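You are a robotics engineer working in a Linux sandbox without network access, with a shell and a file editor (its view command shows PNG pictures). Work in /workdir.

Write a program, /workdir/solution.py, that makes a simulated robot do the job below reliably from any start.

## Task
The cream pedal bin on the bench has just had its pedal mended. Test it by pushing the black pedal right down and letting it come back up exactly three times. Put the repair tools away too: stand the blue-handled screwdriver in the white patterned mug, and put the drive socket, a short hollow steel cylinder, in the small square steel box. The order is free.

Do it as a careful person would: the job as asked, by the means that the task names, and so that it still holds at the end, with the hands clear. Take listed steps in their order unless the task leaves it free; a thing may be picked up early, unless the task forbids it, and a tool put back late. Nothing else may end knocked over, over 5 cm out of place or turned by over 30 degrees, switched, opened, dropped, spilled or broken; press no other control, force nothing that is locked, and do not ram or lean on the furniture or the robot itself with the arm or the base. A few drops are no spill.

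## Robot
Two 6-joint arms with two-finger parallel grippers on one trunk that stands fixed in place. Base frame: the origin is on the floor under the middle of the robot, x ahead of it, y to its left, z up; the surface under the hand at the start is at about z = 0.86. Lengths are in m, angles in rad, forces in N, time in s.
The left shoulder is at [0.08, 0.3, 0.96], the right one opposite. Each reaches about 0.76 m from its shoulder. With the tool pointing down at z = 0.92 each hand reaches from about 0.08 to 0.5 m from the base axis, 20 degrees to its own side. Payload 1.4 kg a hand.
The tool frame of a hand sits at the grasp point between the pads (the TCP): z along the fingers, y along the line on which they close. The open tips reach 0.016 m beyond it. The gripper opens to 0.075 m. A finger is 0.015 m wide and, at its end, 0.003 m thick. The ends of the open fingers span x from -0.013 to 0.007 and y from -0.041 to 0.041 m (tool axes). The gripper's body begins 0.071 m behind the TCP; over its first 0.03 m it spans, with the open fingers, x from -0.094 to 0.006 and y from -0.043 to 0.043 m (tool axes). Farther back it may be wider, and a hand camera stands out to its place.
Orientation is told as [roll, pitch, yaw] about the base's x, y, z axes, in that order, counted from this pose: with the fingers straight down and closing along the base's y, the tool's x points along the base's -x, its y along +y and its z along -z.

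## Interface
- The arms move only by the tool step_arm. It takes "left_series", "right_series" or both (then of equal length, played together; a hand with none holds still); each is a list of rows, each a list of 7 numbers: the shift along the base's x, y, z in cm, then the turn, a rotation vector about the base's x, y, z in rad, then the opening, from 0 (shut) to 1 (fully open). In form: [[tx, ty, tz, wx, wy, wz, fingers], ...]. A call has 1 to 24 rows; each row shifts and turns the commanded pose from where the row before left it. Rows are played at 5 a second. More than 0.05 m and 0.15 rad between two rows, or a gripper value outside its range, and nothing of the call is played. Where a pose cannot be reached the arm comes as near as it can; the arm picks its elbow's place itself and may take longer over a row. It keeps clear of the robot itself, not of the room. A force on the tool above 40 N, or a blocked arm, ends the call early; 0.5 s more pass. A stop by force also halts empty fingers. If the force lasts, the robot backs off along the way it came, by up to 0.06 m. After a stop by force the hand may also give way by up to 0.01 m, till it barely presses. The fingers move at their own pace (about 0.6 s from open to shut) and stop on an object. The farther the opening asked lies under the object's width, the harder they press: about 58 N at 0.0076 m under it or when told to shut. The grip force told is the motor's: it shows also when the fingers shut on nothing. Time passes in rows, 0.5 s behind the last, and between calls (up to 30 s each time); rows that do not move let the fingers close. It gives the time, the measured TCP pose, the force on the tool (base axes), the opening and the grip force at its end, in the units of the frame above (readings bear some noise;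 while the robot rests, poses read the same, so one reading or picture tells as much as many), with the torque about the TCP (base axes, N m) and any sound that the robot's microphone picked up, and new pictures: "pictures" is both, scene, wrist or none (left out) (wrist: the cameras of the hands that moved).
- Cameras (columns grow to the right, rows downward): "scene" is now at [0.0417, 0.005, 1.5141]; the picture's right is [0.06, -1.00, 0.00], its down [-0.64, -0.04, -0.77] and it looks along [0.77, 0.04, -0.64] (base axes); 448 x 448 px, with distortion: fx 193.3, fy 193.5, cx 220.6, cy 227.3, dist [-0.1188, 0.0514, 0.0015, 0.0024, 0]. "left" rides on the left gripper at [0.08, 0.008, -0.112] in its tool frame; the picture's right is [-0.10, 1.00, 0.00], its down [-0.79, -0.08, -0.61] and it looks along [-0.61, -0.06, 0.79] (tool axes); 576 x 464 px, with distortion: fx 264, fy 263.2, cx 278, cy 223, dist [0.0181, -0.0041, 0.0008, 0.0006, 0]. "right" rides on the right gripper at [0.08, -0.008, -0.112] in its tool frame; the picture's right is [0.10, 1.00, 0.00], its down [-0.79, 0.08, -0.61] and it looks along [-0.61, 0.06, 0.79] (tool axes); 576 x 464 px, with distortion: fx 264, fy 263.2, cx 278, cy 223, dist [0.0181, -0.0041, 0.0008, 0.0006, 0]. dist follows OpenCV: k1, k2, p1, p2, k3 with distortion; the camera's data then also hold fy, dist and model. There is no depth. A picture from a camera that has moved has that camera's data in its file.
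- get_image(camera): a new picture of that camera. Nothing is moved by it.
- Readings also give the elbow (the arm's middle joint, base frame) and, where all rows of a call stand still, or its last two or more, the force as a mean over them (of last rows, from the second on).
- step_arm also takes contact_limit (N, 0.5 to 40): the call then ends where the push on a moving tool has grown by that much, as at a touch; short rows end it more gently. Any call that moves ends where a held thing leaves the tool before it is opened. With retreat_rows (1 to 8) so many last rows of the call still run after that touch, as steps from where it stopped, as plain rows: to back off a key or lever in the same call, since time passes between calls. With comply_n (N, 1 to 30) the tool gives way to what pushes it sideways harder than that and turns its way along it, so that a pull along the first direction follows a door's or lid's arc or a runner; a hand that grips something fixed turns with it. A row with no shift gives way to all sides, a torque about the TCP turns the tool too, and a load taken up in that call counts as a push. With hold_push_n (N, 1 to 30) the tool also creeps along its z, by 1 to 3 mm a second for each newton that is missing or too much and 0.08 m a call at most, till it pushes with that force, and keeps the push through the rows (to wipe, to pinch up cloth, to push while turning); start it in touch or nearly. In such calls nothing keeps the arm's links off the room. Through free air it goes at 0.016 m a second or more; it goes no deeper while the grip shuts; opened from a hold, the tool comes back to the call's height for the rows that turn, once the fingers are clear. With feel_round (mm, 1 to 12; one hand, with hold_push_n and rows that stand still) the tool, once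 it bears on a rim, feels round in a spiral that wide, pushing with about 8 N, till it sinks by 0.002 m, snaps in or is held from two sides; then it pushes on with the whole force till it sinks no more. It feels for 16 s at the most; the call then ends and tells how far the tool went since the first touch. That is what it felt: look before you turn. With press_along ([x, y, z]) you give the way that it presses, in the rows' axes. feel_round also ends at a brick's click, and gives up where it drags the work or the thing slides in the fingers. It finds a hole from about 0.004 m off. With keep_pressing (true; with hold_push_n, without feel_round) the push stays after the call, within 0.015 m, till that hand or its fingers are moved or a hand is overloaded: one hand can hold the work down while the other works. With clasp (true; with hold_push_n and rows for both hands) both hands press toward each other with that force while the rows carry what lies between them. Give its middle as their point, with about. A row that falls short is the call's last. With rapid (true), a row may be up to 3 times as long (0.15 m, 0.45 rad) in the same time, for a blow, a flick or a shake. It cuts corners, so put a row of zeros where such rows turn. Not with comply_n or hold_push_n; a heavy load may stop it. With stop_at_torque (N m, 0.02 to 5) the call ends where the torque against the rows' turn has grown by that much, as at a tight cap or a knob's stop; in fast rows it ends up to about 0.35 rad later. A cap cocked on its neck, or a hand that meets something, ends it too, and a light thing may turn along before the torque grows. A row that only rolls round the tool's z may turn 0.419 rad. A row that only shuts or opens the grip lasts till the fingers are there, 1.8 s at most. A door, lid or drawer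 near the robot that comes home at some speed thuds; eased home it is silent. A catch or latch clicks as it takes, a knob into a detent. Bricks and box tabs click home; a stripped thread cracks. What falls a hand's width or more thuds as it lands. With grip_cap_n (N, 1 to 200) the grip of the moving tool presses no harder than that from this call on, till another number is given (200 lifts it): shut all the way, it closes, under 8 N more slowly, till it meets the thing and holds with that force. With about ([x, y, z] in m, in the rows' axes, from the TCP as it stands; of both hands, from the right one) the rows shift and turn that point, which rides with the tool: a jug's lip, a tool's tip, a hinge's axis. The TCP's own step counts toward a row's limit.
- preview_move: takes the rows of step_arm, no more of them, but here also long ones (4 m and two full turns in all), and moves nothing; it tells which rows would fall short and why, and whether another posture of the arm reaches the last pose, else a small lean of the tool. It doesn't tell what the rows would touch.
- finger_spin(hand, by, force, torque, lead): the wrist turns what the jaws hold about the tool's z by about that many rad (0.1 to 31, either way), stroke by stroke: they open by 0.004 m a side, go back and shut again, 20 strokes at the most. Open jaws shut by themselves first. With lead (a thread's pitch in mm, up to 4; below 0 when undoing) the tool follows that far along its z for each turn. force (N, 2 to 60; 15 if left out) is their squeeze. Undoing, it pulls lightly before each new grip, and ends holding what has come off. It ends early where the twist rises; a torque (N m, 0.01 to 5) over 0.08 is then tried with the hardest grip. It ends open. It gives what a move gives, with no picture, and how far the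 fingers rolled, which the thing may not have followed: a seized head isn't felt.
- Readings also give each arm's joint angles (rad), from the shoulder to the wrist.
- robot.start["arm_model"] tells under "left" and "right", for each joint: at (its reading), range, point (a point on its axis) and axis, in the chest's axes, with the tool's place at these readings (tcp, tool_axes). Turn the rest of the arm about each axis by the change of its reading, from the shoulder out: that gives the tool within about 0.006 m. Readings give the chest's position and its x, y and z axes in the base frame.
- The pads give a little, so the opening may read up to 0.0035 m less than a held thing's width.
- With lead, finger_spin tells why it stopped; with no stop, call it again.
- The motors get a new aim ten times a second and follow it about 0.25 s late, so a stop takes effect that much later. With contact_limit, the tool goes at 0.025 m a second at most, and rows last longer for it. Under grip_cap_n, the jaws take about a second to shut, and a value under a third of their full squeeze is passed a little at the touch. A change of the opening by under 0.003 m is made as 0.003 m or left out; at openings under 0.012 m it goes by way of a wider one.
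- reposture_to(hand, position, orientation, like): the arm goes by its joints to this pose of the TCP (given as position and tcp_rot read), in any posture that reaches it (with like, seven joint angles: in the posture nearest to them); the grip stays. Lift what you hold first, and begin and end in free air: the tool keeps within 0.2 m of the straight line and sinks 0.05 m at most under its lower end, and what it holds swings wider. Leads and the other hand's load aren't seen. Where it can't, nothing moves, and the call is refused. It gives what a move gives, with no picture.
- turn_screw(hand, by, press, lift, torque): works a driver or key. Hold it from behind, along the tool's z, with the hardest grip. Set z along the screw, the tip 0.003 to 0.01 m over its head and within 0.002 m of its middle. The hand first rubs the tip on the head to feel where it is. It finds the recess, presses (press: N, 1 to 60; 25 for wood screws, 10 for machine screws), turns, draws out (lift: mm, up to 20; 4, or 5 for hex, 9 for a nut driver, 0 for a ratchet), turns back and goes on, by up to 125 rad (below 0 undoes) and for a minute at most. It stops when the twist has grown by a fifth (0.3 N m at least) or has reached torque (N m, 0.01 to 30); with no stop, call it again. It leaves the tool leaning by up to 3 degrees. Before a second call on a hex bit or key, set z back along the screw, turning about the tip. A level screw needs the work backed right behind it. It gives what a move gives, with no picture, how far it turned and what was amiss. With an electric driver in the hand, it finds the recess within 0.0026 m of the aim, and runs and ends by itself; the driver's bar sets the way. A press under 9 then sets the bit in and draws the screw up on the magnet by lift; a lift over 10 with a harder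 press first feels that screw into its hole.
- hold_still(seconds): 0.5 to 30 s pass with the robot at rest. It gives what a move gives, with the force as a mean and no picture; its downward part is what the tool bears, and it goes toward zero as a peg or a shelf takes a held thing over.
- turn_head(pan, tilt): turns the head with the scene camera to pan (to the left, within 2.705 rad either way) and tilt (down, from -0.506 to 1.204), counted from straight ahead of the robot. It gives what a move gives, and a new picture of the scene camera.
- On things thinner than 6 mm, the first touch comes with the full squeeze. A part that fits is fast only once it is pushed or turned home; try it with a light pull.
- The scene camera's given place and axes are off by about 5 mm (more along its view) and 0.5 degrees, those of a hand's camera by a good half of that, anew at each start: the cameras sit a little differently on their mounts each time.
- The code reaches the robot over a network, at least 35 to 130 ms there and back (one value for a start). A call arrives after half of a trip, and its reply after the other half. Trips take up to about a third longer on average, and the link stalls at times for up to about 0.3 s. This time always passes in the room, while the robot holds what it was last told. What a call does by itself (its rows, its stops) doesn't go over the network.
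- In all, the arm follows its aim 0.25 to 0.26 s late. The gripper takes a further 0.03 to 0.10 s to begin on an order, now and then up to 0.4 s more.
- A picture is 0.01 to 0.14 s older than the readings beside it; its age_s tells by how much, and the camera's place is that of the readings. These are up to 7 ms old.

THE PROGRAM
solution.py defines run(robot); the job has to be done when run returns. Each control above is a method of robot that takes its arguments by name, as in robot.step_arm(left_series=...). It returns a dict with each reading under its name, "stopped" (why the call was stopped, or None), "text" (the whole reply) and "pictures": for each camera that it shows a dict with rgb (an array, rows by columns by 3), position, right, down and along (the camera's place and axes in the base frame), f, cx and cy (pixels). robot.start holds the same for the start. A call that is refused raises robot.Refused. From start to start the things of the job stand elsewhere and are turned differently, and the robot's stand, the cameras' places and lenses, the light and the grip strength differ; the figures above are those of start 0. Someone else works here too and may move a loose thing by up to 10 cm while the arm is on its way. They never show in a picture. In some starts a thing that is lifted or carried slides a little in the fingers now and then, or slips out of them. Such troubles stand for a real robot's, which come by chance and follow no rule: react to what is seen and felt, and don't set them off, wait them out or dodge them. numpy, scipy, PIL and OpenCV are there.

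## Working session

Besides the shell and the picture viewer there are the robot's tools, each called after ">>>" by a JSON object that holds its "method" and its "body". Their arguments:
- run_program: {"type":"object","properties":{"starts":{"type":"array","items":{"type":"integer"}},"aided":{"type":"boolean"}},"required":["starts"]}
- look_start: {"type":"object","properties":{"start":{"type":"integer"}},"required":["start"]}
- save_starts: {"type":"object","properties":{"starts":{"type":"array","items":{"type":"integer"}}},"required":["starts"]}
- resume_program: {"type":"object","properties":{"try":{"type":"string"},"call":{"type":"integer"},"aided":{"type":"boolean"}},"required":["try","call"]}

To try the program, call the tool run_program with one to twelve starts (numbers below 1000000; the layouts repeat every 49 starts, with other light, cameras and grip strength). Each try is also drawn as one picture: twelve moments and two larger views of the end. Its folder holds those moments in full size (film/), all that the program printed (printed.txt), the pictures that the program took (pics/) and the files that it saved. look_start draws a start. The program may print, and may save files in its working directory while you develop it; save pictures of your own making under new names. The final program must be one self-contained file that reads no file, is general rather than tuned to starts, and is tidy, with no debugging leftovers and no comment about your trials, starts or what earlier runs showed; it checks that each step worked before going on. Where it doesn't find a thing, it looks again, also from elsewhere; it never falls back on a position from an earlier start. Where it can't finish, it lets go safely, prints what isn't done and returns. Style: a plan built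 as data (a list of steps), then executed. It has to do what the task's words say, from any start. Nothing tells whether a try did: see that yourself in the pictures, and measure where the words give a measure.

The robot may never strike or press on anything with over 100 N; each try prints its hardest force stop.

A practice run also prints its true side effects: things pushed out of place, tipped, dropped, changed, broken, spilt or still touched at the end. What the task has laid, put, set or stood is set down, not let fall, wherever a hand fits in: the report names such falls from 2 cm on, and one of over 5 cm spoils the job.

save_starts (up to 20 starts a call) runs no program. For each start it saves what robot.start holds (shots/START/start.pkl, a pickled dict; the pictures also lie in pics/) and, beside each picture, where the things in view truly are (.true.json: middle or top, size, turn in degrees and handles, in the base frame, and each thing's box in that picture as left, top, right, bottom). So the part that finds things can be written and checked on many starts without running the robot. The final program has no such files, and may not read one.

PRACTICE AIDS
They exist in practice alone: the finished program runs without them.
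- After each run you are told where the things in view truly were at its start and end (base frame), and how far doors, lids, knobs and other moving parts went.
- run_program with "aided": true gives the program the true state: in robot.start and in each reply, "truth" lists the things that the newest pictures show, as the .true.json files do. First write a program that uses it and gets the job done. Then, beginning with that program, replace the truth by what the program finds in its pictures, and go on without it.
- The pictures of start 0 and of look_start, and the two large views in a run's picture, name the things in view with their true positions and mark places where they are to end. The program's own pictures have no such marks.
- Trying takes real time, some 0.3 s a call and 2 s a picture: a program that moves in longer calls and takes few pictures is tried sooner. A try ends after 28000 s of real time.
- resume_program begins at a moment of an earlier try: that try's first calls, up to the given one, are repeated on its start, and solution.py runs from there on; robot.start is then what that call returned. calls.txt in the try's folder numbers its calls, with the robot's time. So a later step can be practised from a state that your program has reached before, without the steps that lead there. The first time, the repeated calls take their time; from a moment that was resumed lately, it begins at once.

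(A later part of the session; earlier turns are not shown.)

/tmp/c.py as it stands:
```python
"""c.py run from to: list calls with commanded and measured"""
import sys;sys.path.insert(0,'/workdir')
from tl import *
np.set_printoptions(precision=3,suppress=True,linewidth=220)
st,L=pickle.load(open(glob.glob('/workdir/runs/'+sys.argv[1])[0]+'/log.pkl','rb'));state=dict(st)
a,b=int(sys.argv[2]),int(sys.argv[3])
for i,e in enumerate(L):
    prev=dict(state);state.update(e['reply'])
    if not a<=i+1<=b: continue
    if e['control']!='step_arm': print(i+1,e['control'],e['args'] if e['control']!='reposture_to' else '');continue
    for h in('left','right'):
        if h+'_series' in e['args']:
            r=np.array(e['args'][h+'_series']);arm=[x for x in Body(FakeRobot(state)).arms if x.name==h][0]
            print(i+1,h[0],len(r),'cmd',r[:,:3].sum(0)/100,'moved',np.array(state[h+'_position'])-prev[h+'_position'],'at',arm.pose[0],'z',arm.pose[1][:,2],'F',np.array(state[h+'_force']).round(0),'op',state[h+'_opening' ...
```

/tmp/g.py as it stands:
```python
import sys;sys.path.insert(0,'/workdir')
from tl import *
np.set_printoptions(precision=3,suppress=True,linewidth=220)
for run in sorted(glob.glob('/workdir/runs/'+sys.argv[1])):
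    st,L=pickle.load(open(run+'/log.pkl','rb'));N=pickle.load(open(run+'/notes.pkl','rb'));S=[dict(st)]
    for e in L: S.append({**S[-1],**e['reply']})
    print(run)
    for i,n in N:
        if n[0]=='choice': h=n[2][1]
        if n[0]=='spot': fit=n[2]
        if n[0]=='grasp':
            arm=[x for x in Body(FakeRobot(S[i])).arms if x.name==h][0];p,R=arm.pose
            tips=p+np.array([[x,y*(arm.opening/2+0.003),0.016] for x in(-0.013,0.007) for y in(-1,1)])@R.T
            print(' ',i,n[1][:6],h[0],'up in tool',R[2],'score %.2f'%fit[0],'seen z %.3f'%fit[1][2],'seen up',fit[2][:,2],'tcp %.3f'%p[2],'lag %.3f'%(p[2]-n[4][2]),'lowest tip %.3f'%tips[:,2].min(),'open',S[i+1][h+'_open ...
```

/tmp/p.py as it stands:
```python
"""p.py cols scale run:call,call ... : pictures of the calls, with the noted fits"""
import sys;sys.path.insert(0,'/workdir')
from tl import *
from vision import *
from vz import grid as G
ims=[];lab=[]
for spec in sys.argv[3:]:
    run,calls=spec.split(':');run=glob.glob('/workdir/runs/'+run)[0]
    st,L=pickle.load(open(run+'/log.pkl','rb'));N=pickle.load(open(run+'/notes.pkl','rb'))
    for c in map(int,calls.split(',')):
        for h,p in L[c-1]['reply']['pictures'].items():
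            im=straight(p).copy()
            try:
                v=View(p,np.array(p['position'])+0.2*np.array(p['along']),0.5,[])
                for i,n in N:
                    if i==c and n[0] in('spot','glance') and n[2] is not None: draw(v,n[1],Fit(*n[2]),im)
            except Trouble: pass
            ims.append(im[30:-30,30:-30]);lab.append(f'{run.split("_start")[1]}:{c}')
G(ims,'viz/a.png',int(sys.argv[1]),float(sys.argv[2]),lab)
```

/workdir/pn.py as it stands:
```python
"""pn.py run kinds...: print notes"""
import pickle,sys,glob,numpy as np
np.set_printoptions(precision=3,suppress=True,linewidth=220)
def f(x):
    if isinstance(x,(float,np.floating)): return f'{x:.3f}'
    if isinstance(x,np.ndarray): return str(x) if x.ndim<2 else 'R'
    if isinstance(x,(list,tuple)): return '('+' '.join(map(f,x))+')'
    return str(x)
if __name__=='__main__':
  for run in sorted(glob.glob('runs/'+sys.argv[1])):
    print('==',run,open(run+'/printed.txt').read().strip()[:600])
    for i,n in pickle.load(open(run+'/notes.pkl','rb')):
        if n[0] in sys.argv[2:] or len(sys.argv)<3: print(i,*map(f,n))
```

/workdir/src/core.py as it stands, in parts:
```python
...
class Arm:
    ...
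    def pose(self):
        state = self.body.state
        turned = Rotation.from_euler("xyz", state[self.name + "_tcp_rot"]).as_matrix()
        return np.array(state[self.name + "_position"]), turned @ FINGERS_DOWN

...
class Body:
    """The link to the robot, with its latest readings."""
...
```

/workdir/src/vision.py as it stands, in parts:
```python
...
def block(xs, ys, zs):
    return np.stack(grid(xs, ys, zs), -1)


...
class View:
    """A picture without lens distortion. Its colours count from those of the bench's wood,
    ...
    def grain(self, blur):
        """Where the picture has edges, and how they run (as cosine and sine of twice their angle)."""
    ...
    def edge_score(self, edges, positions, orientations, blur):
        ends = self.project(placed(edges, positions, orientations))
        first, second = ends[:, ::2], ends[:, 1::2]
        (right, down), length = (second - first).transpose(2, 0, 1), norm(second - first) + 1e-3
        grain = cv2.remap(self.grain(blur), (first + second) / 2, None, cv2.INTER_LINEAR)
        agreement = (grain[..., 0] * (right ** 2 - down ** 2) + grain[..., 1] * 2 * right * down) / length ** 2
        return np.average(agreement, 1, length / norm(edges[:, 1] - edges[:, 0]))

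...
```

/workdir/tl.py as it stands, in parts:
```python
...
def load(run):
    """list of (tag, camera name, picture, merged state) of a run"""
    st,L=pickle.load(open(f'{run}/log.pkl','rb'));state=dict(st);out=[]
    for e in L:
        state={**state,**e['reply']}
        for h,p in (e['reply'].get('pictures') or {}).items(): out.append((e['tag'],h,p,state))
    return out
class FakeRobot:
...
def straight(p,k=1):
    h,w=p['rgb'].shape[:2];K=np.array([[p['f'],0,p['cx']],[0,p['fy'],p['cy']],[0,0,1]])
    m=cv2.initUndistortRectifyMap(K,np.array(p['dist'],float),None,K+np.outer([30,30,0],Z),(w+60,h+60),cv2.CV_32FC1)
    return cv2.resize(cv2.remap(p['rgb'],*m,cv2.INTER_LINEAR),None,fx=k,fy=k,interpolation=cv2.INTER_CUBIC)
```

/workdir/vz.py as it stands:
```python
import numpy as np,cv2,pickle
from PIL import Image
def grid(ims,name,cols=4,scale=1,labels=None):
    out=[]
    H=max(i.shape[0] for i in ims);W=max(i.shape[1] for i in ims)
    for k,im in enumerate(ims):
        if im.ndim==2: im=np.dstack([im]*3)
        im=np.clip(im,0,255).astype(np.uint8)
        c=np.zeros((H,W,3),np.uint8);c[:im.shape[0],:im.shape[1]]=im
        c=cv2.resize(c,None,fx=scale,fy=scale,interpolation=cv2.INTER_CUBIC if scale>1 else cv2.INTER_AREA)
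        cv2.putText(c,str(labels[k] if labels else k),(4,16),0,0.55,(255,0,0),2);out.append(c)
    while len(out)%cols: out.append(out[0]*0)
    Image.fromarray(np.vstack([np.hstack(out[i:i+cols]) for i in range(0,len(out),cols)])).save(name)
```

```bash
cd /workdir; export OMP_NUM_THREADS=1 OPENBLAS_NUM_THREADS=1; python pn.py '027_start30' glance spot choice lower grasp; cat runs/027_start30/calls.txt | head -40; ls runs/027_start30 runs/027_start30/pics
```

```text
== runs/027_start30 spill: the fingers did not get the socket
Not done: spill
4 glance pedal (0.507 [0.552 0.047 0.904] R)
4 glance mug (0.355 [0.68  0.272 0.86 ] R)
4 glance screwdriver (0.544 [0.481 0.241 0.872] R)
4 glance box (0.341 [ 0.505 -0.152  0.86 ] R)
4 glance socket (0.619 [ 0.418 -0.038  0.875] R)
5 glance pedal (0.511 [0.552 0.047 0.904] R)
5 glance mug (0.348 [0.679 0.271 0.859] R)
5 glance screwdriver (0.546 [0.481 0.241 0.872] R)
5 glance box (0.347 [ 0.504 -0.152  0.86 ] R)
5 glance socket (0.625 [ 0.418 -0.038  0.875] R)
5 choice socket (-0.014 right [ 0.418 -0.038  0.881] R)
7 spot socket (0.548 [ 0.427 -0.023  0.858] R)
9 spot socket (0.540 [ 0.426 -0.026  0.861] R)
11 lower 0.006 0.003 0.012
12 lower 0.006 0.006 0.011
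13 lower 0.006 0.006 0.011
14 grasp socket [ 0.426 -0.026  0.867] [ 0.426 -0.024  0.879] [ 0.425 -0.023  0.869] ([ 0.001 -0.001  0.002] [-0.294  0.002 -0.956])
1 1.0 s step_arm
2 3.5 s step_arm
3 4.7 s turn_head
4 4.7 s get_image
5 10.1 s get_image
6 16.8 s step_arm
7 16.8 s get_image
8 19.4 s step_arm
9 19.5 s get_image
10 21.2 s step_arm
11 22.2 s step_arm
12 23.1 s step_arm
13 24.1 s step_arm
14 24.9 s step_arm
15 26.0 s step_arm
16 27.5 s step_arm
17 28.9 s step_arm
18 33.0 s step_arm
runs/027_start30:
calls.txt
film
film.png
log.pkl
notes.pkl
pics
printed.txt
solution.py

runs/027_start30/pics:
000_left.json
000_left.png
000_right.json
000_right.png
000_scene.json
000_scene.png
003_scene.json
003_scene.png
004_scene.json
004_scene.png
005_scene.json
005_scene.png
008_right.json
008_right.png
010_right.json
010_right.png
```

```bash
cd /workdir; export OMP_NUM_THREADS=1 OPENBLAS_NUM_THREADS=1; python /tmp/c.py 027_start30 6 18; python /tmp/p.py 2 1.3 027_start30:7,9; python - <<'E'
import pickle
st,L=pickle.load(open('/workdir/runs/027_start30/log.pkl','rb'))
for i,e in enumerate(L):
    for t in e['reply'].get('truth',[]):
        if 'socket' in t['name'] and 'centre' in t: print(i+1,t['centre'],t['tilt'])
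    if i in (13,14,15): print(e['reply']['text'])
E
```

```text
6 r 16 cmd [ 0.189  0.536 -0.04 ] moved [ 0.187  0.536 -0.034] at [ 0.406 -0.048  0.973] z [ 0.228  0.155 -0.961] F [-7. -5. -4.] op 0.0499  
7 get_image {'camera': 'right'}
8 r 5 cmd [ 0.017  0.022 -0.069] moved [ 0.019  0.022 -0.065] at [ 0.425 -0.026  0.907] z [ 0.236  0.164 -0.958] F [ 0. -1.  2.] op 0.0499  
9 get_image {'camera': 'right'}
10 r 4 cmd [ 0.001  0.    -0.026] moved [ 0.001  0.002 -0.026] at [ 0.425 -0.024  0.882] z [ 0.236  0.164 -0.958] F [-0.  0.  2.] op 0.0499  
11 r 2 cmd [ 0.     0.    -0.006] moved [ 0.     0.    -0.003] at [ 0.426 -0.024  0.879] z [ 0.236  0.166 -0.957] F [ 1. -0.  4.] op 0.0499  
12 r 2 cmd [ 0.     0.    -0.006] moved [ 0.  0. -0.] at [ 0.426 -0.024  0.879] z [ 0.236  0.167 -0.957] F [5. 2. 8.] op 0.0499  
13 r 2 cmd [ 0.     0.    -0.006] moved [ 0. -0.  0.] at [ 0.426 -0.024  0.879] z [ 0.242  0.17  -0.955] F [ 4.  2. 10.] op 0.0499  
14 r 1 cmd [0.    0.    0.012] moved [-0.    -0.     0.001] at [ 0.426 -0.024  0.879] z [ 0.24   0.169 -0.956] F [-2. -2.  2.] op 0.0499  
15 r 2 cmd [0. 0. 0.] moved [-0.001  0.004 -0.001] at [ 0.424 -0.021  0.878] z [ 0.232  0.181 -0.956] F [-2. -2.  2.] op 0.0  
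16 r 2 cmd [0. 0. 0.] moved [ 0.004 -0.005  0.001] at [ 0.428 -0.025  0.879] z [ 0.247  0.162 -0.955] F [-2. -2.  2.] op 0.0506  
17 r 4 cmd [-0.008 -0.006  0.069] moved [-0.01  -0.006  0.051] at [ 0.418 -0.031  0.931] z [ 0.217  0.141 -0.966] F [-2. -2. -2.] op 0.0506  
18 r 17 cmd [-0.198 -0.552  0.072] moved [-0.199 -0.55   0.08 ] at [ 0.219 -0.581  1.01 ] z [ 0.16  -0.29  -0.944] F [ 2. -3.  2.] op 0.0506  
1 [0.424, -0.037, 0.875] 0
2 [0.424, -0.037, 0.875] 0
3 [0.424, -0.037, 0.875] 0
4 [0.424, -0.037, 0.875] 0
5 [0.424, -0.037, 0.875] 0
6 [0.424, -0.037, 0.875] 0
7 [0.424, -0.037, 0.875] 0
8 [0.424, -0.037, 0.875] 0
9 [0.424, -0.037, 0.875] 0
10 [0.424, -0.037, 0.875] 0
11 [0.424, -0.037, 0.875] 0
12 [0.424, -0.037, 0.875] 0
13 [0.424, -0.037, 0.875] 0
14 [0.424, -0.037, 0.875] 0
t: 24.9
left_position: [0.219, 0.5799, 1.0078]
left_tcp_rot: [0.004, -0.333, 1.053]
left_force: [0.4, 1.6, 1.3]
left_ft_torque: [-0.03, 0.02, 0.02]
left_opening: 0.0749
left_finger_force: 0.0
left_joint angles: [-1.052, 0.052, 0.0, 1.656, 1.1, 1.574, -0.002]
left_elbow: [0.0769, 0.3291, 1.2243]
right_position: [0.4257, -0.0243, 0.8792]
right_tcp_rot: [0.002, -0.298, 0.605]
right_force: [-2.0, -2.5, 2.2]
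right_ft_torque: [0.06, 0.01, 0.0]
right_opening: 0.0499
right_finger_force: 0.1
right_joint angles: [0.646, 0.658, 0.0, 1.34, 0.843, 1.581, 0.038]
right_elbow: [0.205, -0.191, 1.1688]
right joints allow a turn about the tool's z of: [2.094, -2.094]
chest position: [0.0001, -0.0001, 0.9599]
chest axes: [[1.0, 0.0, 0.0001], [0.0, 1.0, 0.0], [-0.0001, 0.0, 1.0]]
head pan, tilt: [0.225, 0.848]
15 [0.404, -0.042, 0.875] 0
t: 26.0
left_position: [0.219, 0.5798, 1.0078]
left_tcp_rot: [0.004, -0.333, 1.053]
left_force: [1.5, 2.9, 1.2]
left_mean force: [1.36, 2.24, 1.06]
left_ft_torque: [-0.06, 0.06, 0.02]
left_opening: 0.0749
left_finger_force: 0.0
left_joint angles: [-1.052, 0.052, 0.0, 1.658, 1.1, 1.574, -0.002]
left_elbow: [0.0769, 0.3291, 1.2243]
right_position: [0.4243, -0.0205, 0.8782]
right_tcp_rot: [0.017, -0.298, 0.604]
right_force: [-2.1, -2.0, 1.8]
right_mean force: [-2.45, -1.79, 2.25]
right_ft_torque: [0.03, 0.04, -0.02]
right_opening: 0.0
right_finger_force: 44.3
right_joint angles: [0.649, 0.663, 0.0, 1.337, 0.843, 1.566, 0.042]
right_elbow: [0.2049, -0.19, 1.1681]
right joints allow a turn about the tool's z of: [2.094, -2.094]
chest position: [0.0002, -0.0001, 0.9599]
chest axes: [[1.0, 0.0, 0.0], [0.0, 1.0, 0.0], [0.0, 0.0, 1.0]]
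head pan, tilt: [0.225, 0.848]
16 [0.404, -0.042, 0.875] 0
t: 27.5
left_position: [0.2189, 0.5798, 1.0078]
left_tcp_rot: [0.004, -0.333, 1.053]
left_force: [1.5, 2.5, 0.7]
left_mean force: [1.26, 2.07, 1.06]
left_ft_torque: [0.0, 0.0, 0.0]
left_opening: 0.0749
left_finger_force: 0.0
left_joint angles: [-1.052, 0.052, 0.0, 1.658, 1.1, 1.574, -0.002]
left_elbow: [0.0769, 0.3291, 1.2243]
right_position: [0.4279, -0.0255, 0.8794]
right_tcp_rot: [-0.008, -0.3, 0.607]
right_force: [-2.5, -1.9, 2.0]
right_mean force: [-1.3, -2.82, 2.04]
right_ft_torque: [-0.07, -0.05, 0.02]
right_opening: 0.0506
right_finger_force: 0.1
right_joint angles: [0.646, 0.66, 0.0, 1.337, 0.845, 1.592, 0.035]
right_elbow: [0.2051, -0.1912, 1.168]
right joints allow a turn about the tool's z of: [2.094, -2.094]
chest position: [0.0002, -0.0001, 0.9599]
chest axes: [[1.0, 0.0, 0.0], [0.0, 1.0, 0.0], [0.0, 0.0, 1.0]]
head pan, tilt: [0.225, 0.848]
17 [0.404, -0.042, 0.875] 0
18 [0.404, -0.042, 0.875] 0
```

View /workdir/viz/a.png

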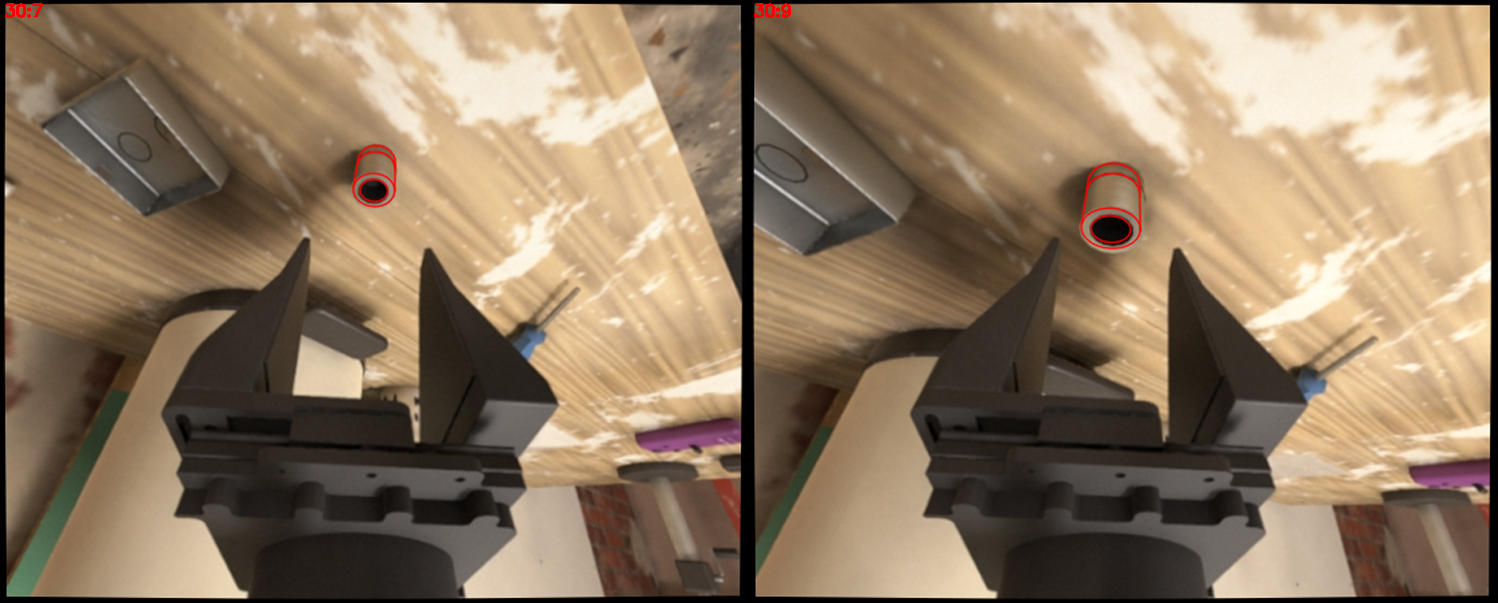

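View /workdir/runs/027_start30/film.png

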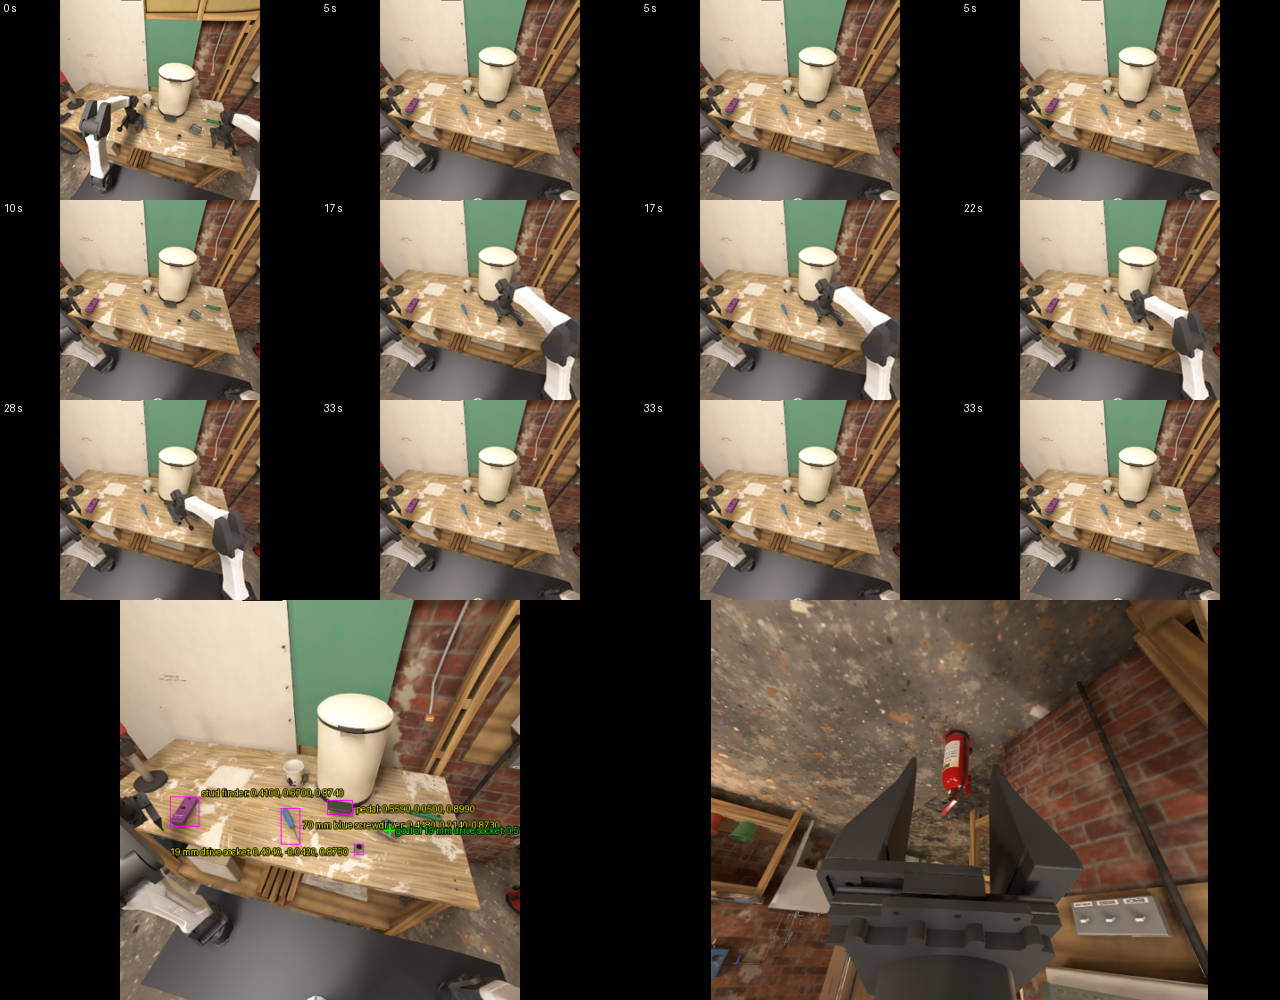

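```bash
cd /workdir; export OMP_NUM_THREADS=1 OPENBLAS_NUM_THREADS=1; python /tmp/g.py '02[3-7]*' 2>&1 | cut -c1-200; python - <<'E'
import json,glob
S=set()
for f in glob.glob('/workdir/shots/*/pics/000_scene.true.json'):
    for t in json.load(open(f))['things']:
        if 'socket' in t['name'] and 'size' in t: S.add((t['name'],tuple(t['size'])))
print(S)
E
```

```text
/workdir/runs/024_start19
/workdir/runs/024_start22
/workdir/runs/024_start26
/workdir/runs/024_start29
/workdir/runs/024_start43
/workdir/runs/025_start0
  10 socket r up in tool [-0.214  0.012 -0.977] score 0.58 seen z 0.878 seen up [-0.031 -0.021  0.999] tcp 0.884 lag 0.006 lowest tip 0.866 open 0.0256
  84 screwd l up in tool [-0.297  0.    -0.955] score 0.78 seen z 0.884 seen up [0.037 0.008 0.999] tcp 0.898 lag 0.003 lowest tip 0.881 open 0.0
  94 screwd l up in tool [-0.304 -0.012 -0.953] score 0.78 seen z 0.884 seen up [0.034 0.004 0.999] tcp 0.894 lag 0.005 lowest tip 0.876 open 0.0
  104 screwd l up in tool [-0.293 -0.004 -0.956] score 0.77 seen z 0.883 seen up [0.027 0.008 1.   ] tcp 0.885 lag -0.001 lowest tip 0.868 open 0.0282
  123 screwd l up in tool [ 0.152 -0.007 -0.988] score 0.63 seen z 0.877 seen up [ 0.002 -0.044  0.999] tcp 0.883 lag 0.004 lowest tip 0.865 open 0.0282
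/workdir/runs/025_start19
  10 socket r up in tool [-0.839 -0.002 -0.545] score 0.55 seen z 0.886 seen up [0.007 0.004 1.   ] tcp 0.897 lag 0.008 lowest tip 0.882 open 0.0244
  91 screwd l up in tool [-0.134  0.479 -0.868] score 0.59 seen z 0.860 seen up [0.005 0.05  0.999] tcp 0.888 lag 0.026 lowest tip 0.858 open 0.0244
/workdir/runs/025_start26
  10 socket l up in tool [-0.353 -0.005 -0.936] score 0.60 seen z 0.878 seen up [-0.006  0.021  1.   ] tcp 0.886 lag 0.006 lowest tip 0.869 open 0.0242
  82 screwd l up in tool [-0.011  0.005 -1.   ] score 0.54 seen z 0.873 seen up [-0.05  -0.051  0.997] tcp 0.878 lag 0.004 lowest tip 0.862 open 0.0281
/workdir/runs/025_start27
  10 socket r up in tool [-0.225  0.    -0.974] score 0.60 seen z 0.872 seen up [-0.003 -0.018  1.   ] tcp 0.878 lag 0.004 lowest tip 0.861 open 0.0239
  82 screwd r up in tool [-0.306  0.002 -0.952] score 0.76 seen z 0.876 seen up [0.023 0.016 1.   ] tcp 0.880 lag 0.005 lowest tip 0.863 open 0.0281
  101 screwd r up in tool [ 0.296 -0.015 -0.955] score 0.77 seen z 0.872 seen up [ 0.02  -0.011  1.   ] tcp 0.882 lag 0.005 lowest tip 0.862 open 0.0281
/workdir/runs/025_start43
  10 socket r up in tool [-0.695  0.    -0.719] score 0.54 seen z 0.876 seen up [ 0.005 -0.065  0.998] tcp 0.885 lag 0.003 lowest tip 0.869 open 0.0243
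  87 screwd l up in tool [ 0.153  0.216 -0.964] score 0.67 seen z 0.872 seen up [0.052 0.047 0.998] tcp 0.885 lag 0.013 lowest tip 0.861 open 0.0272
/workdir/runs/025_start6
  11 socket r up in tool [-0.357  0.003 -0.934] score 0.57 seen z 0.871 seen up [ 0.037 -0.014  0.999] tcp 0.875 lag 0.003 lowest tip 0.858 open 0.0242
  88 screwd l up in tool [-0.503 -0.236 -0.832] score 0.47 seen z 0.872 seen up [-0.038 -0.003  0.999] tcp 0.905 lag 0.025 lowest tip 0.881 open 0.0
  100 screwd l up in tool [-0.529 -0.329 -0.782] score 0.47 seen z 0.871 seen up [-0.053 -0.02   0.998] tcp 0.904 lag 0.033 lowest tip 0.877 open 0.0
  110 screwd l up in tool [-0.421 -0.298 -0.856] score 0.49 seen z 0.873 seen up [-0.048  0.001  0.999] tcp 0.897 lag 0.009 lowest tip 0.870 open 0.0246
/workdir/runs/026_start0
  19 screwd l up in tool [-0.306 -0.017 -0.952] score 0.77 seen z 0.884 seen up [0.03  0.01  0.999] tcp 0.879 lag 0.009 lowest tip 0.862 open 0.0282
  47 screwd l up in tool [ 0.165 -0.012 -0.986] score 0.59 seen z 0.879 seen up [ 0.023 -0.032  0.999] tcp 0.880 lag 0.010 lowest tip 0.861 open 0.0285
/workdir/runs/026_start13
  16 screwd l up in tool [ 0.3   -0.111 -0.947] score 0.75 seen z 0.873 seen up [0.006 0.013 1.   ] tcp 0.878 lag 0.011 lowest tip 0.856 open 0.0281
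  46 screwd l up in tool [ 0.134  0.205 -0.97 ] score 0.66 seen z 0.874 seen up [-0.031  0.04   0.999] tcp 0.882 lag 0.012 lowest tip 0.859 open 0.0275
/workdir/runs/026_start19
  18 screwd l up in tool [-0.572  0.107 -0.813] score 0.39 seen z 0.862 seen up [-0.002 -0.052  0.999] tcp 0.878 lag 0.017 lowest tip 0.858 open 0.0278
  44 screwd l up in tool [-0.142  0.218 -0.966] score 0.55 seen z 0.864 seen up [-0.002  0.036  0.999] tcp 0.869 lag 0.012 lowest tip 0.846 open 0.0416
  63 screwd l up in tool [-0.136  0.216 -0.967] score 0.54 seen z 0.862 seen up [0.006 0.052 0.999] tcp 0.869 lag 0.017 lowest tip 0.846 open 0.0446
  79 screwd l up in tool [-0.141  0.219 -0.966] score 0.57 seen z 0.864 seen up [-0.     0.026  1.   ] tcp 0.869 lag 0.011 lowest tip 0.846 open 0.0426
/workdir/runs/026_start26
  16 screwd l up in tool [-0.012  0.005 -1.   ] score 0.56 seen z 0.875 seen up [-0.022 -0.023  0.999] tcp 0.877 lag 0.009 lowest tip 0.861 open 0.0283
/workdir/runs/026_start27
  18 screwd r up in tool [-0.316  0.    -0.949] score 0.75 seen z 0.877 seen up [ 0.044 -0.001  0.999] tcp 0.878 lag 0.012 lowest tip 0.861 open 0.0281
  47 screwd r up in tool [ 0.163 -0.106 -0.981] score 0.65 seen z 0.868 seen up [ 0.012 -0.056  0.998] tcp 0.878 lag 0.013 lowest tip 0.857 open 0.0281
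/workdir/runs/026_start6
  29 screwd r up in tool [-0.687  0.101 -0.72 ] score 0.44 seen z 0.868 seen up [ 0.001 -0.032  0.999] tcp 0.878 lag 0.010 lowest tip 0.859 open 0.0282
  59 screwd l up in tool [ 0.16  -0.117 -0.98 ] score 0.67 seen z 0.872 seen up [-0.011 -0.044  0.999] tcp 0.878 lag 0.015 lowest tip 0.857 open 0.0279
/workdir/runs/026_start7
  19 screwd l up in tool [ 0.301  0.309 -0.902] score 0.69 seen z 0.872 seen up [-0.002  0.016  1.   ] tcp 0.886 lag 0.015 lowest tip 0.859 open 0.0243
  47 screwd l up in tool [ 0.309 -0.011 -0.951] score 0.68 seen z 0.871 seen up [ 0.01  -0.038  0.999] tcp 0.874 lag 0.011 lowest tip 0.854 open 0.0281
/workdir/runs/026_start8
  17 screwd r up in tool [-0.449  0.004 -0.893] score 0.74 seen z 0.873 seen up [0.065 0.004 0.998] tcp 0.875 lag 0.014 lowest tip 0.857 open 0.0281
  48 screwd l up in tool [ 0.005  0.314 -0.95 ] score 0.50 seen z 0.876 seen up [0.057 0.031 0.998] tcp 0.886 lag 0.015 lowest tip 0.862 open 0.0244
/workdir/runs/027_start1
  13 socket r up in tool [-0.593  0.    -0.805] score 0.51 seen z 0.873 seen up [0.006 0.001 1.   ] tcp 0.876 lag 0.004 lowest tip 0.859 open 0.0257
/workdir/runs/027_start17
  15 socket r up in tool [-0.705  0.002 -0.71 ] score 0.59 seen z 0.873 seen up [ 0.049 -0.033  0.998] tcp 0.880 lag 0.010 lowest tip 0.863 open 0.0259
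/workdir/runs/027_start21
  12 socket r up in tool [-0.353 -0.002 -0.936] score 0.55 seen z 0.870 seen up [ 0.023 -0.011  1.   ] tcp 0.876 lag 0.007 lowest tip 0.859 open 0.0258
/workdir/runs/027_start30
  14 socket r up in tool [-0.294  0.002 -0.956] score 0.54 seen z 0.861 seen up [0.06  0.022 0.998] tcp 0.879 lag 0.010 lowest tip 0.862 open 0.0
/workdir/runs/027_start45
  13 socket r up in tool [-0.482 -0.    -0.876] score 0.51 seen z 0.871 seen up [-0.002  0.038  0.999] tcp 0.878 lag 0.010 lowest tip 0.861 open 0.024
{('19 mm drive socket', (0.027, 0.027, 0.03))}
```

```bash
cd /workdir; export OMP_NUM_THREADS=1 OPENBLAS_NUM_THREADS=1; cat vz.py; python - <<'E'
import sys;sys.path.insert(0,'/workdir')
from tl import *
from vz import grid as G
ims=[];lab=[]
for s in (30,0,1,2,3,4):
    st=pickle.load(open(f'shots/{s}/start.pkl','rb'))
    p=st['pictures']['right'];b=Body(FakeRobot(st));a=b.arms[1];P,R=a.pose
    print(s,(np.array(p['position'])-P)@R,np.array(p['along'])@R,p['f'],p['cx'],p['cy'])
    ims.append(p['rgb']);lab.append(str(s))
G(ims,'viz/a.png',3,0.9,lab)
E
```

```text
import numpy as np,cv2,pickle
from PIL import Image
def grid(ims,name,cols=4,scale=1,labels=None):
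    out=[]
    H=max(i.shape[0] for i in ims);W=max(i.shape[1] for i in ims)
    for k,im in enumerate(ims):
        if im.ndim==2: im=np.dstack([im]*3)
        im=np.clip(im,0,255).astype(np.uint8)
        c=np.zeros((H,W,3),np.uint8);c[:im.shape[0],:im.shape[1]]=im
        c=cv2.resize(c,None,fx=scale,fy=scale,interpolation=cv2.INTER_CUBIC if scale>1 else cv2.INTER_AREA)
        cv2.putText(c,str(labels[k] if labels else k),(4,16),0,0.55,(255,0,0),2);out.append(c)
    while len(out)%cols: out.append(out[0]*0)
    Image.fromarray(np.vstack([np.hstack(out[i:i+cols]) for i in range(0,len(out),cols)])).save(name)
30 [ 0.08061272 -0.00841547 -0.11051045] [-0.60887723  0.05961889  0.79098946] 264.0 278.0 223.0
0 [ 0.07959998 -0.00857261 -0.1103442 ] [-0.60901729  0.05973793  0.79093085] 264.0 278.0 223.0
1 [ 0.079549   -0.00692702 -0.11045032] [-0.60895386  0.05876319  0.79118536] 264.0 278.0 223.0
2 [ 0.07963663 -0.00693203 -0.11054906] [-0.60971044  0.06055819  0.79017458] 264.0 278.0 223.0
3 [ 0.07930766 -0.00857413 -0.11056093] [-0.60940653  0.061335    0.79050664] 264.0 278.0 223.0
4 [ 0.08032942 -0.00854806 -0.11040913] [-0.60948438  0.06104878  0.79040084] 264.0 278.0 223.0
```

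View /workdir/viz/a.png

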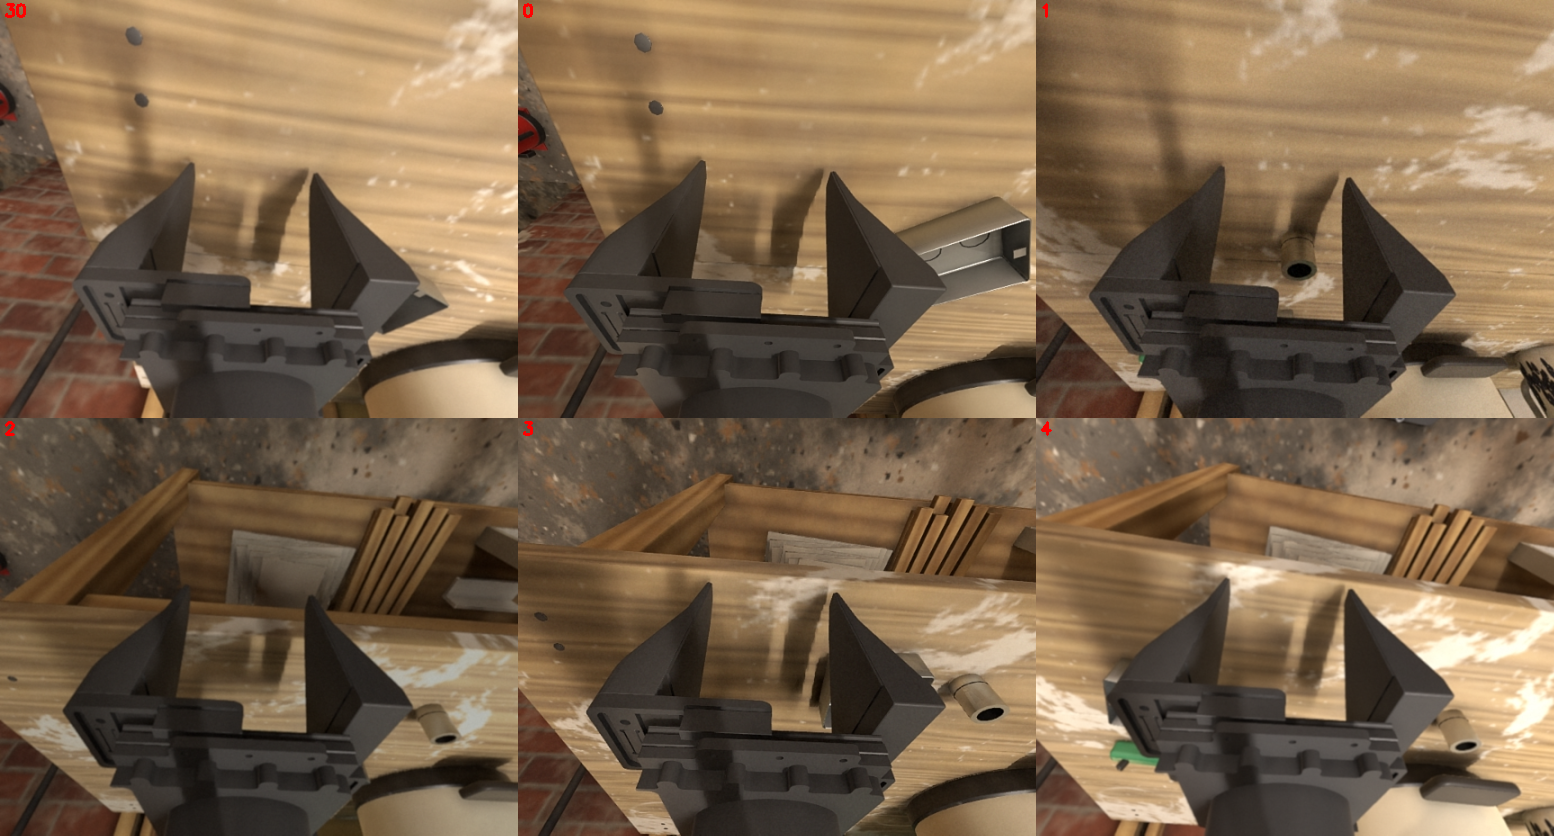

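```bash
cd /workdir; export OMP_NUM_THREADS=1 OPENBLAS_NUM_THREADS=1; python - <<'E'
import sys;sys.path.insert(0,'/workdir')
from tl import *
from vz import grid as G
ims=[];lab=[]
for s,h in ((30,'right'),(5,'left')):
    st=pickle.load(open(f'shots/{s}/start.pkl','rb'))
    p=st['pictures'][h]
    im=straight(p,2)[360:860,170:1110].astype(float)
    im=255*(im/255)**0.6
    im=im.astype(np.uint8).copy()
    for x in range(100,560,20): cv2.line(im,(2*x-170,0),(2*x-170,8),(255,0,0));cv2.putText(im,str(x),(2*x-170-12,20),0,0.35,(255,0,0))
    for y in range(200,430,20): cv2.line(im,(0,2*y-360),(8,2*y-360),(255,0,0));cv2.putText(im,str(y),(10,2*y-360+4),0,0.35,(255,0,0))
    ims.append(im);lab.append('')
G(ims,'viz/a.png',1,1.3,lab)
E
```

```text
(no output)
```

View /workdir/viz/a.png

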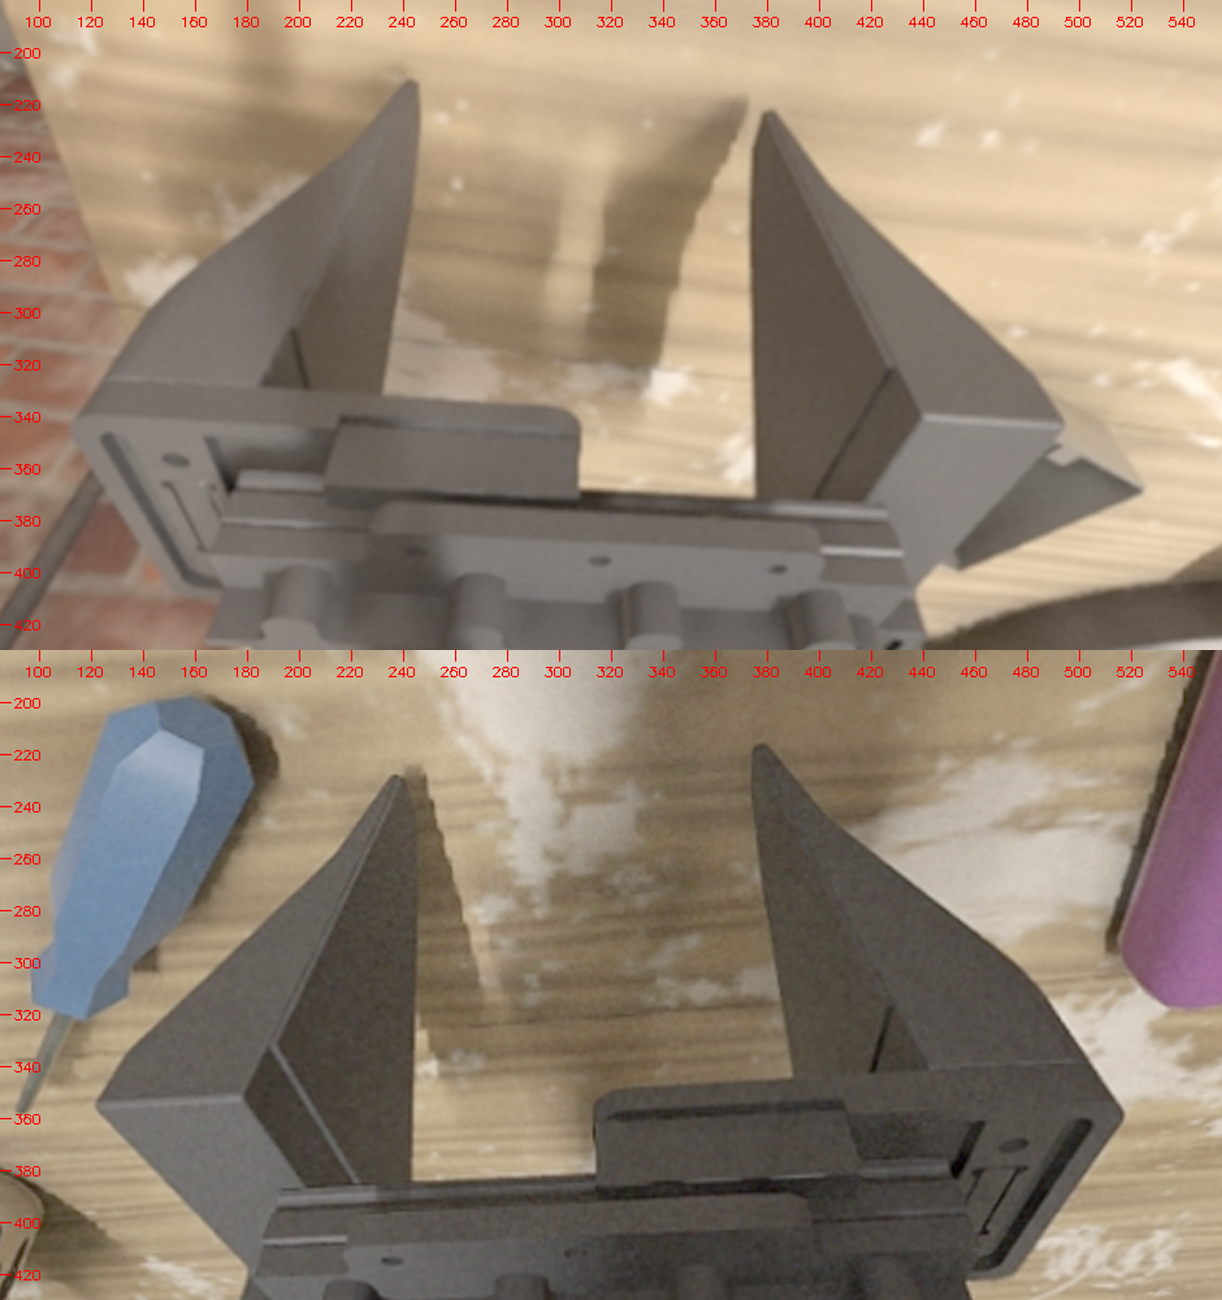

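```bash
cd /workdir; export OMP_NUM_THREADS=1 OPENBLAS_NUM_THREADS=1; cat > /tmp/mount.py <<'E'
import sys;sys.path.insert(0,'/workdir')
from tl import *
from vision import *
np.set_printoptions(precision=4,suppress=True,linewidth=200)
def getv(s,h):
    st=pickle.load(open(f'/workdir/shots/{s}/start.pkl','rb'));a=Body(FakeRobot(st)).arms[h=='right'];p=st['pictures'][h]
    v=View(p,a.pose[0],0,[],np.zeros(3));v.grain(3);v.grain(1);v.colours={};v.tones=None;v.seen=None
    return v,a.pose,a.opening,p
v,(P,R),op,p=getv(30,'right')
def hit(u,w,axis,val):
    d=np.linalg.solve(v.projection.T,[u,w,1])@R;o=(v.origin-P)@R
    return o+d*(val-o[axis])/d[axis]
M=np.array([hit(375.5,360,1,op/2),hit(374.5,238,1,op/2),hit(378,223,1,op/2),hit(383,223,0,0.004),hit(403,251,0,0.006),hit(481,321,0,0.006),hit(493,342,0,0.006)])-op/2*Y
print(M)
def edges_of(M,op):
    cuts=[np.linspace(a,b,n+1) for a,b,n in zip(M,M[1:],(10,2,1,4,8,2))]
    e=np.vstack([np.stack([c[:-1],c[1:]],1) for c in cuts])+op/2*Y
    return np.vstack([e,e*[1,-1,1]])
def fit(v,P,R,op,M):
    e=edges_of(M,op);shift=np.zeros(3)
    for step,blur in((0.0018,3),(0.0003,1)):
        S=shift+block(*[np.arange(-8,9)*step]*3)
        sc=v.edge_score(e,P+S@R.T,R[None],blur);shift=S[sc.argmax()]
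    return shift,sc.max()
D=[getv(s,h)[:3] for s in range(0,60) for h in('left','right')]
from scipy.optimize import minimize
for it in range(4):
    F=[fit(v,P,R,op,M) for v,(P,R),op in D];S=np.array([f[0] for f in F]);sc=np.array([f[1] for f in F])
    al=np.array([-0.61,0,0.79]);dn=np.array([-0.79,0,-0.61])
    print('mean',S.mean(0),S[::2].mean(0),'std along/down/y',(S@al).std(),(S@dn).std(),S[:,1].std(),'score',np.percentile(sc,[0,5,50]))
    m=S.mean(0)*[1,0,1];M=M+m;S=S-m
    def cost(x):
        MM=M+x.reshape(-1,3)*1e-3;MM[:3,1]=0
        return -np.mean([v.edge_score(edges_of(MM,op),(P+R@s)[None],R[None],1)[0] for (v,(P,R),op),s in list(zip(D,S))[::3]])+0.002*(x**2).sum()
    x=minimize(cost,np.zeros(21),method='L-BFGS-B',options=dict(eps=0.05,maxiter=12)).x;M=M+x.reshape(-1,3)*1e-3;M[:3,1]=0
    print(M)
pickle.dump((M,S),open('/tmp/mount.pkl','wb'))
for s in(0,19,30,1,17,21,45,26,27,6): print(s,'L',np.array([S[2*s]@al,S[2*s]@dn,S[2*s,1]]),'R',np.array([S[2*s+1]@al,S[2*s+1]@dn,S[2*s+1,1]]),sc[2*s:2*s+2])
E
time python /tmp/mount.py
```

```text
[[-0.0397 -0.     -0.0384]
 [-0.0003  0.      0.0133]
 [ 0.0087  0.      0.0148]
 [ 0.004   0.0061  0.0235]
 [ 0.006   0.0089 -0.0061]
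 [ 0.006   0.027  -0.0475]
 [ 0.006   0.0264 -0.0566]]
mean [-0.0033 -0.0003  0.0011] [-0.0034 -0.0004  0.0004] std along/down/y 0.003369005119838793 0.001720636823243069 0.0017579178024014661 score [0.5934 0.6223 0.6796]
[[-0.0427  0.     -0.0373]
 [-0.0042  0.      0.0148]
 [ 0.0055  0.      0.0158]
 [ 0.001   0.0058  0.0249]
 [ 0.0029  0.0092 -0.0052]
 [ 0.0027  0.0266 -0.0464]
 [ 0.0034  0.0264 -0.0556]]
mean [ 0.     -0.0003  0.    ] [-0.0001 -0.0005 -0.0008] std along/down/y 0.0032693639687254154 0.0017439569203394904 0.0017671145265658363 score [0.6067 0.6339 0.6957]
[[-0.0425  0.     -0.0374]
 [-0.0044  0.      0.0149]
 [ 0.0056  0.      0.0157]
 [ 0.0011  0.0056  0.0249]
 [ 0.0029  0.0093 -0.0054]
 [ 0.0027  0.0265 -0.0464]
 [ 0.0041  0.0262 -0.0554]]
mean [ 0.     -0.0003  0.0001] [-0.0001 -0.0005 -0.0007] std along/down/y 0.003303831480171923 0.001745917376159307 0.0017641410799593097 score [0.614  0.6355 0.6977]
[[-0.0423  0.     -0.0373]
 [-0.0046  0.      0.0151]
 [ 0.0056  0.      0.0157]
 [ 0.0012  0.0055  0.0251]
 [ 0.0029  0.0093 -0.0054]
 [ 0.0028  0.0264 -0.0463]
 [ 0.0045  0.026  -0.0552]]
mean [-0.     -0.0003  0.0001] [-0.0001 -0.0005 -0.0007] std along/down/y 0.0032713348604774474 0.0017340475121446356 0.001752710401064591 score [0.5904 0.6372 0.6999]
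[[-0.0421  0.     -0.0373]
 [-0.0047  0.      0.0153]
 [ 0.0057  0.      0.0157]
 [ 0.0012  0.0054  0.0252]
 [ 0.0029  0.0094 -0.0055]
 [ 0.0029  0.0262 -0.0462]
 [ 0.0049  0.0256 -0.055 ]]
0 L [-0.0013 -0.0005 -0.003 ] R [-0.0023 -0.0024 -0.0012] [0.6629 0.6972]
19 L [ 0.0044 -0.0019 -0.0027] R [ 0.0029  0.0019 -0.0003] [0.6553 0.6192]
30 L [-0.0044  0.0004 -0.0045] R [ 0.0025 -0.0019  0.0018] [0.6797 0.691 ]
1 L [-0.0046  0.0035 -0.0012] R [-0.0005  0.0015  0.    ] [0.6731 0.7177]
17 L [-0.0029  0.0023  0.0024] R [ 0.     -0.0027  0.0024] [0.6971 0.6451]
21 L [ 0.007   0.001  -0.0012] R [-0.0029 -0.0001  0.0006] [0.6969 0.6751]
45 L [ 0.0021 -0.0001  0.0009] R [-0.0003  0.0003 -0.0012] [0.6933 0.7161]
26 L [-0.0014  0.0033  0.0012] R [ 0.0005 -0.0016 -0.0003] [0.5904 0.6332]
27 L [0.0026 0.0011 0.003 ] R [0.0003 0.0005 0.0012] [0.646 0.704]
6 L [-0.0002 -0.001   0.    ] R [-0.0041 -0.0002 -0.0024] [0.7468 0.7021]
real	2m19.179s
user	2m7.386s
sys	0m11.958s
```

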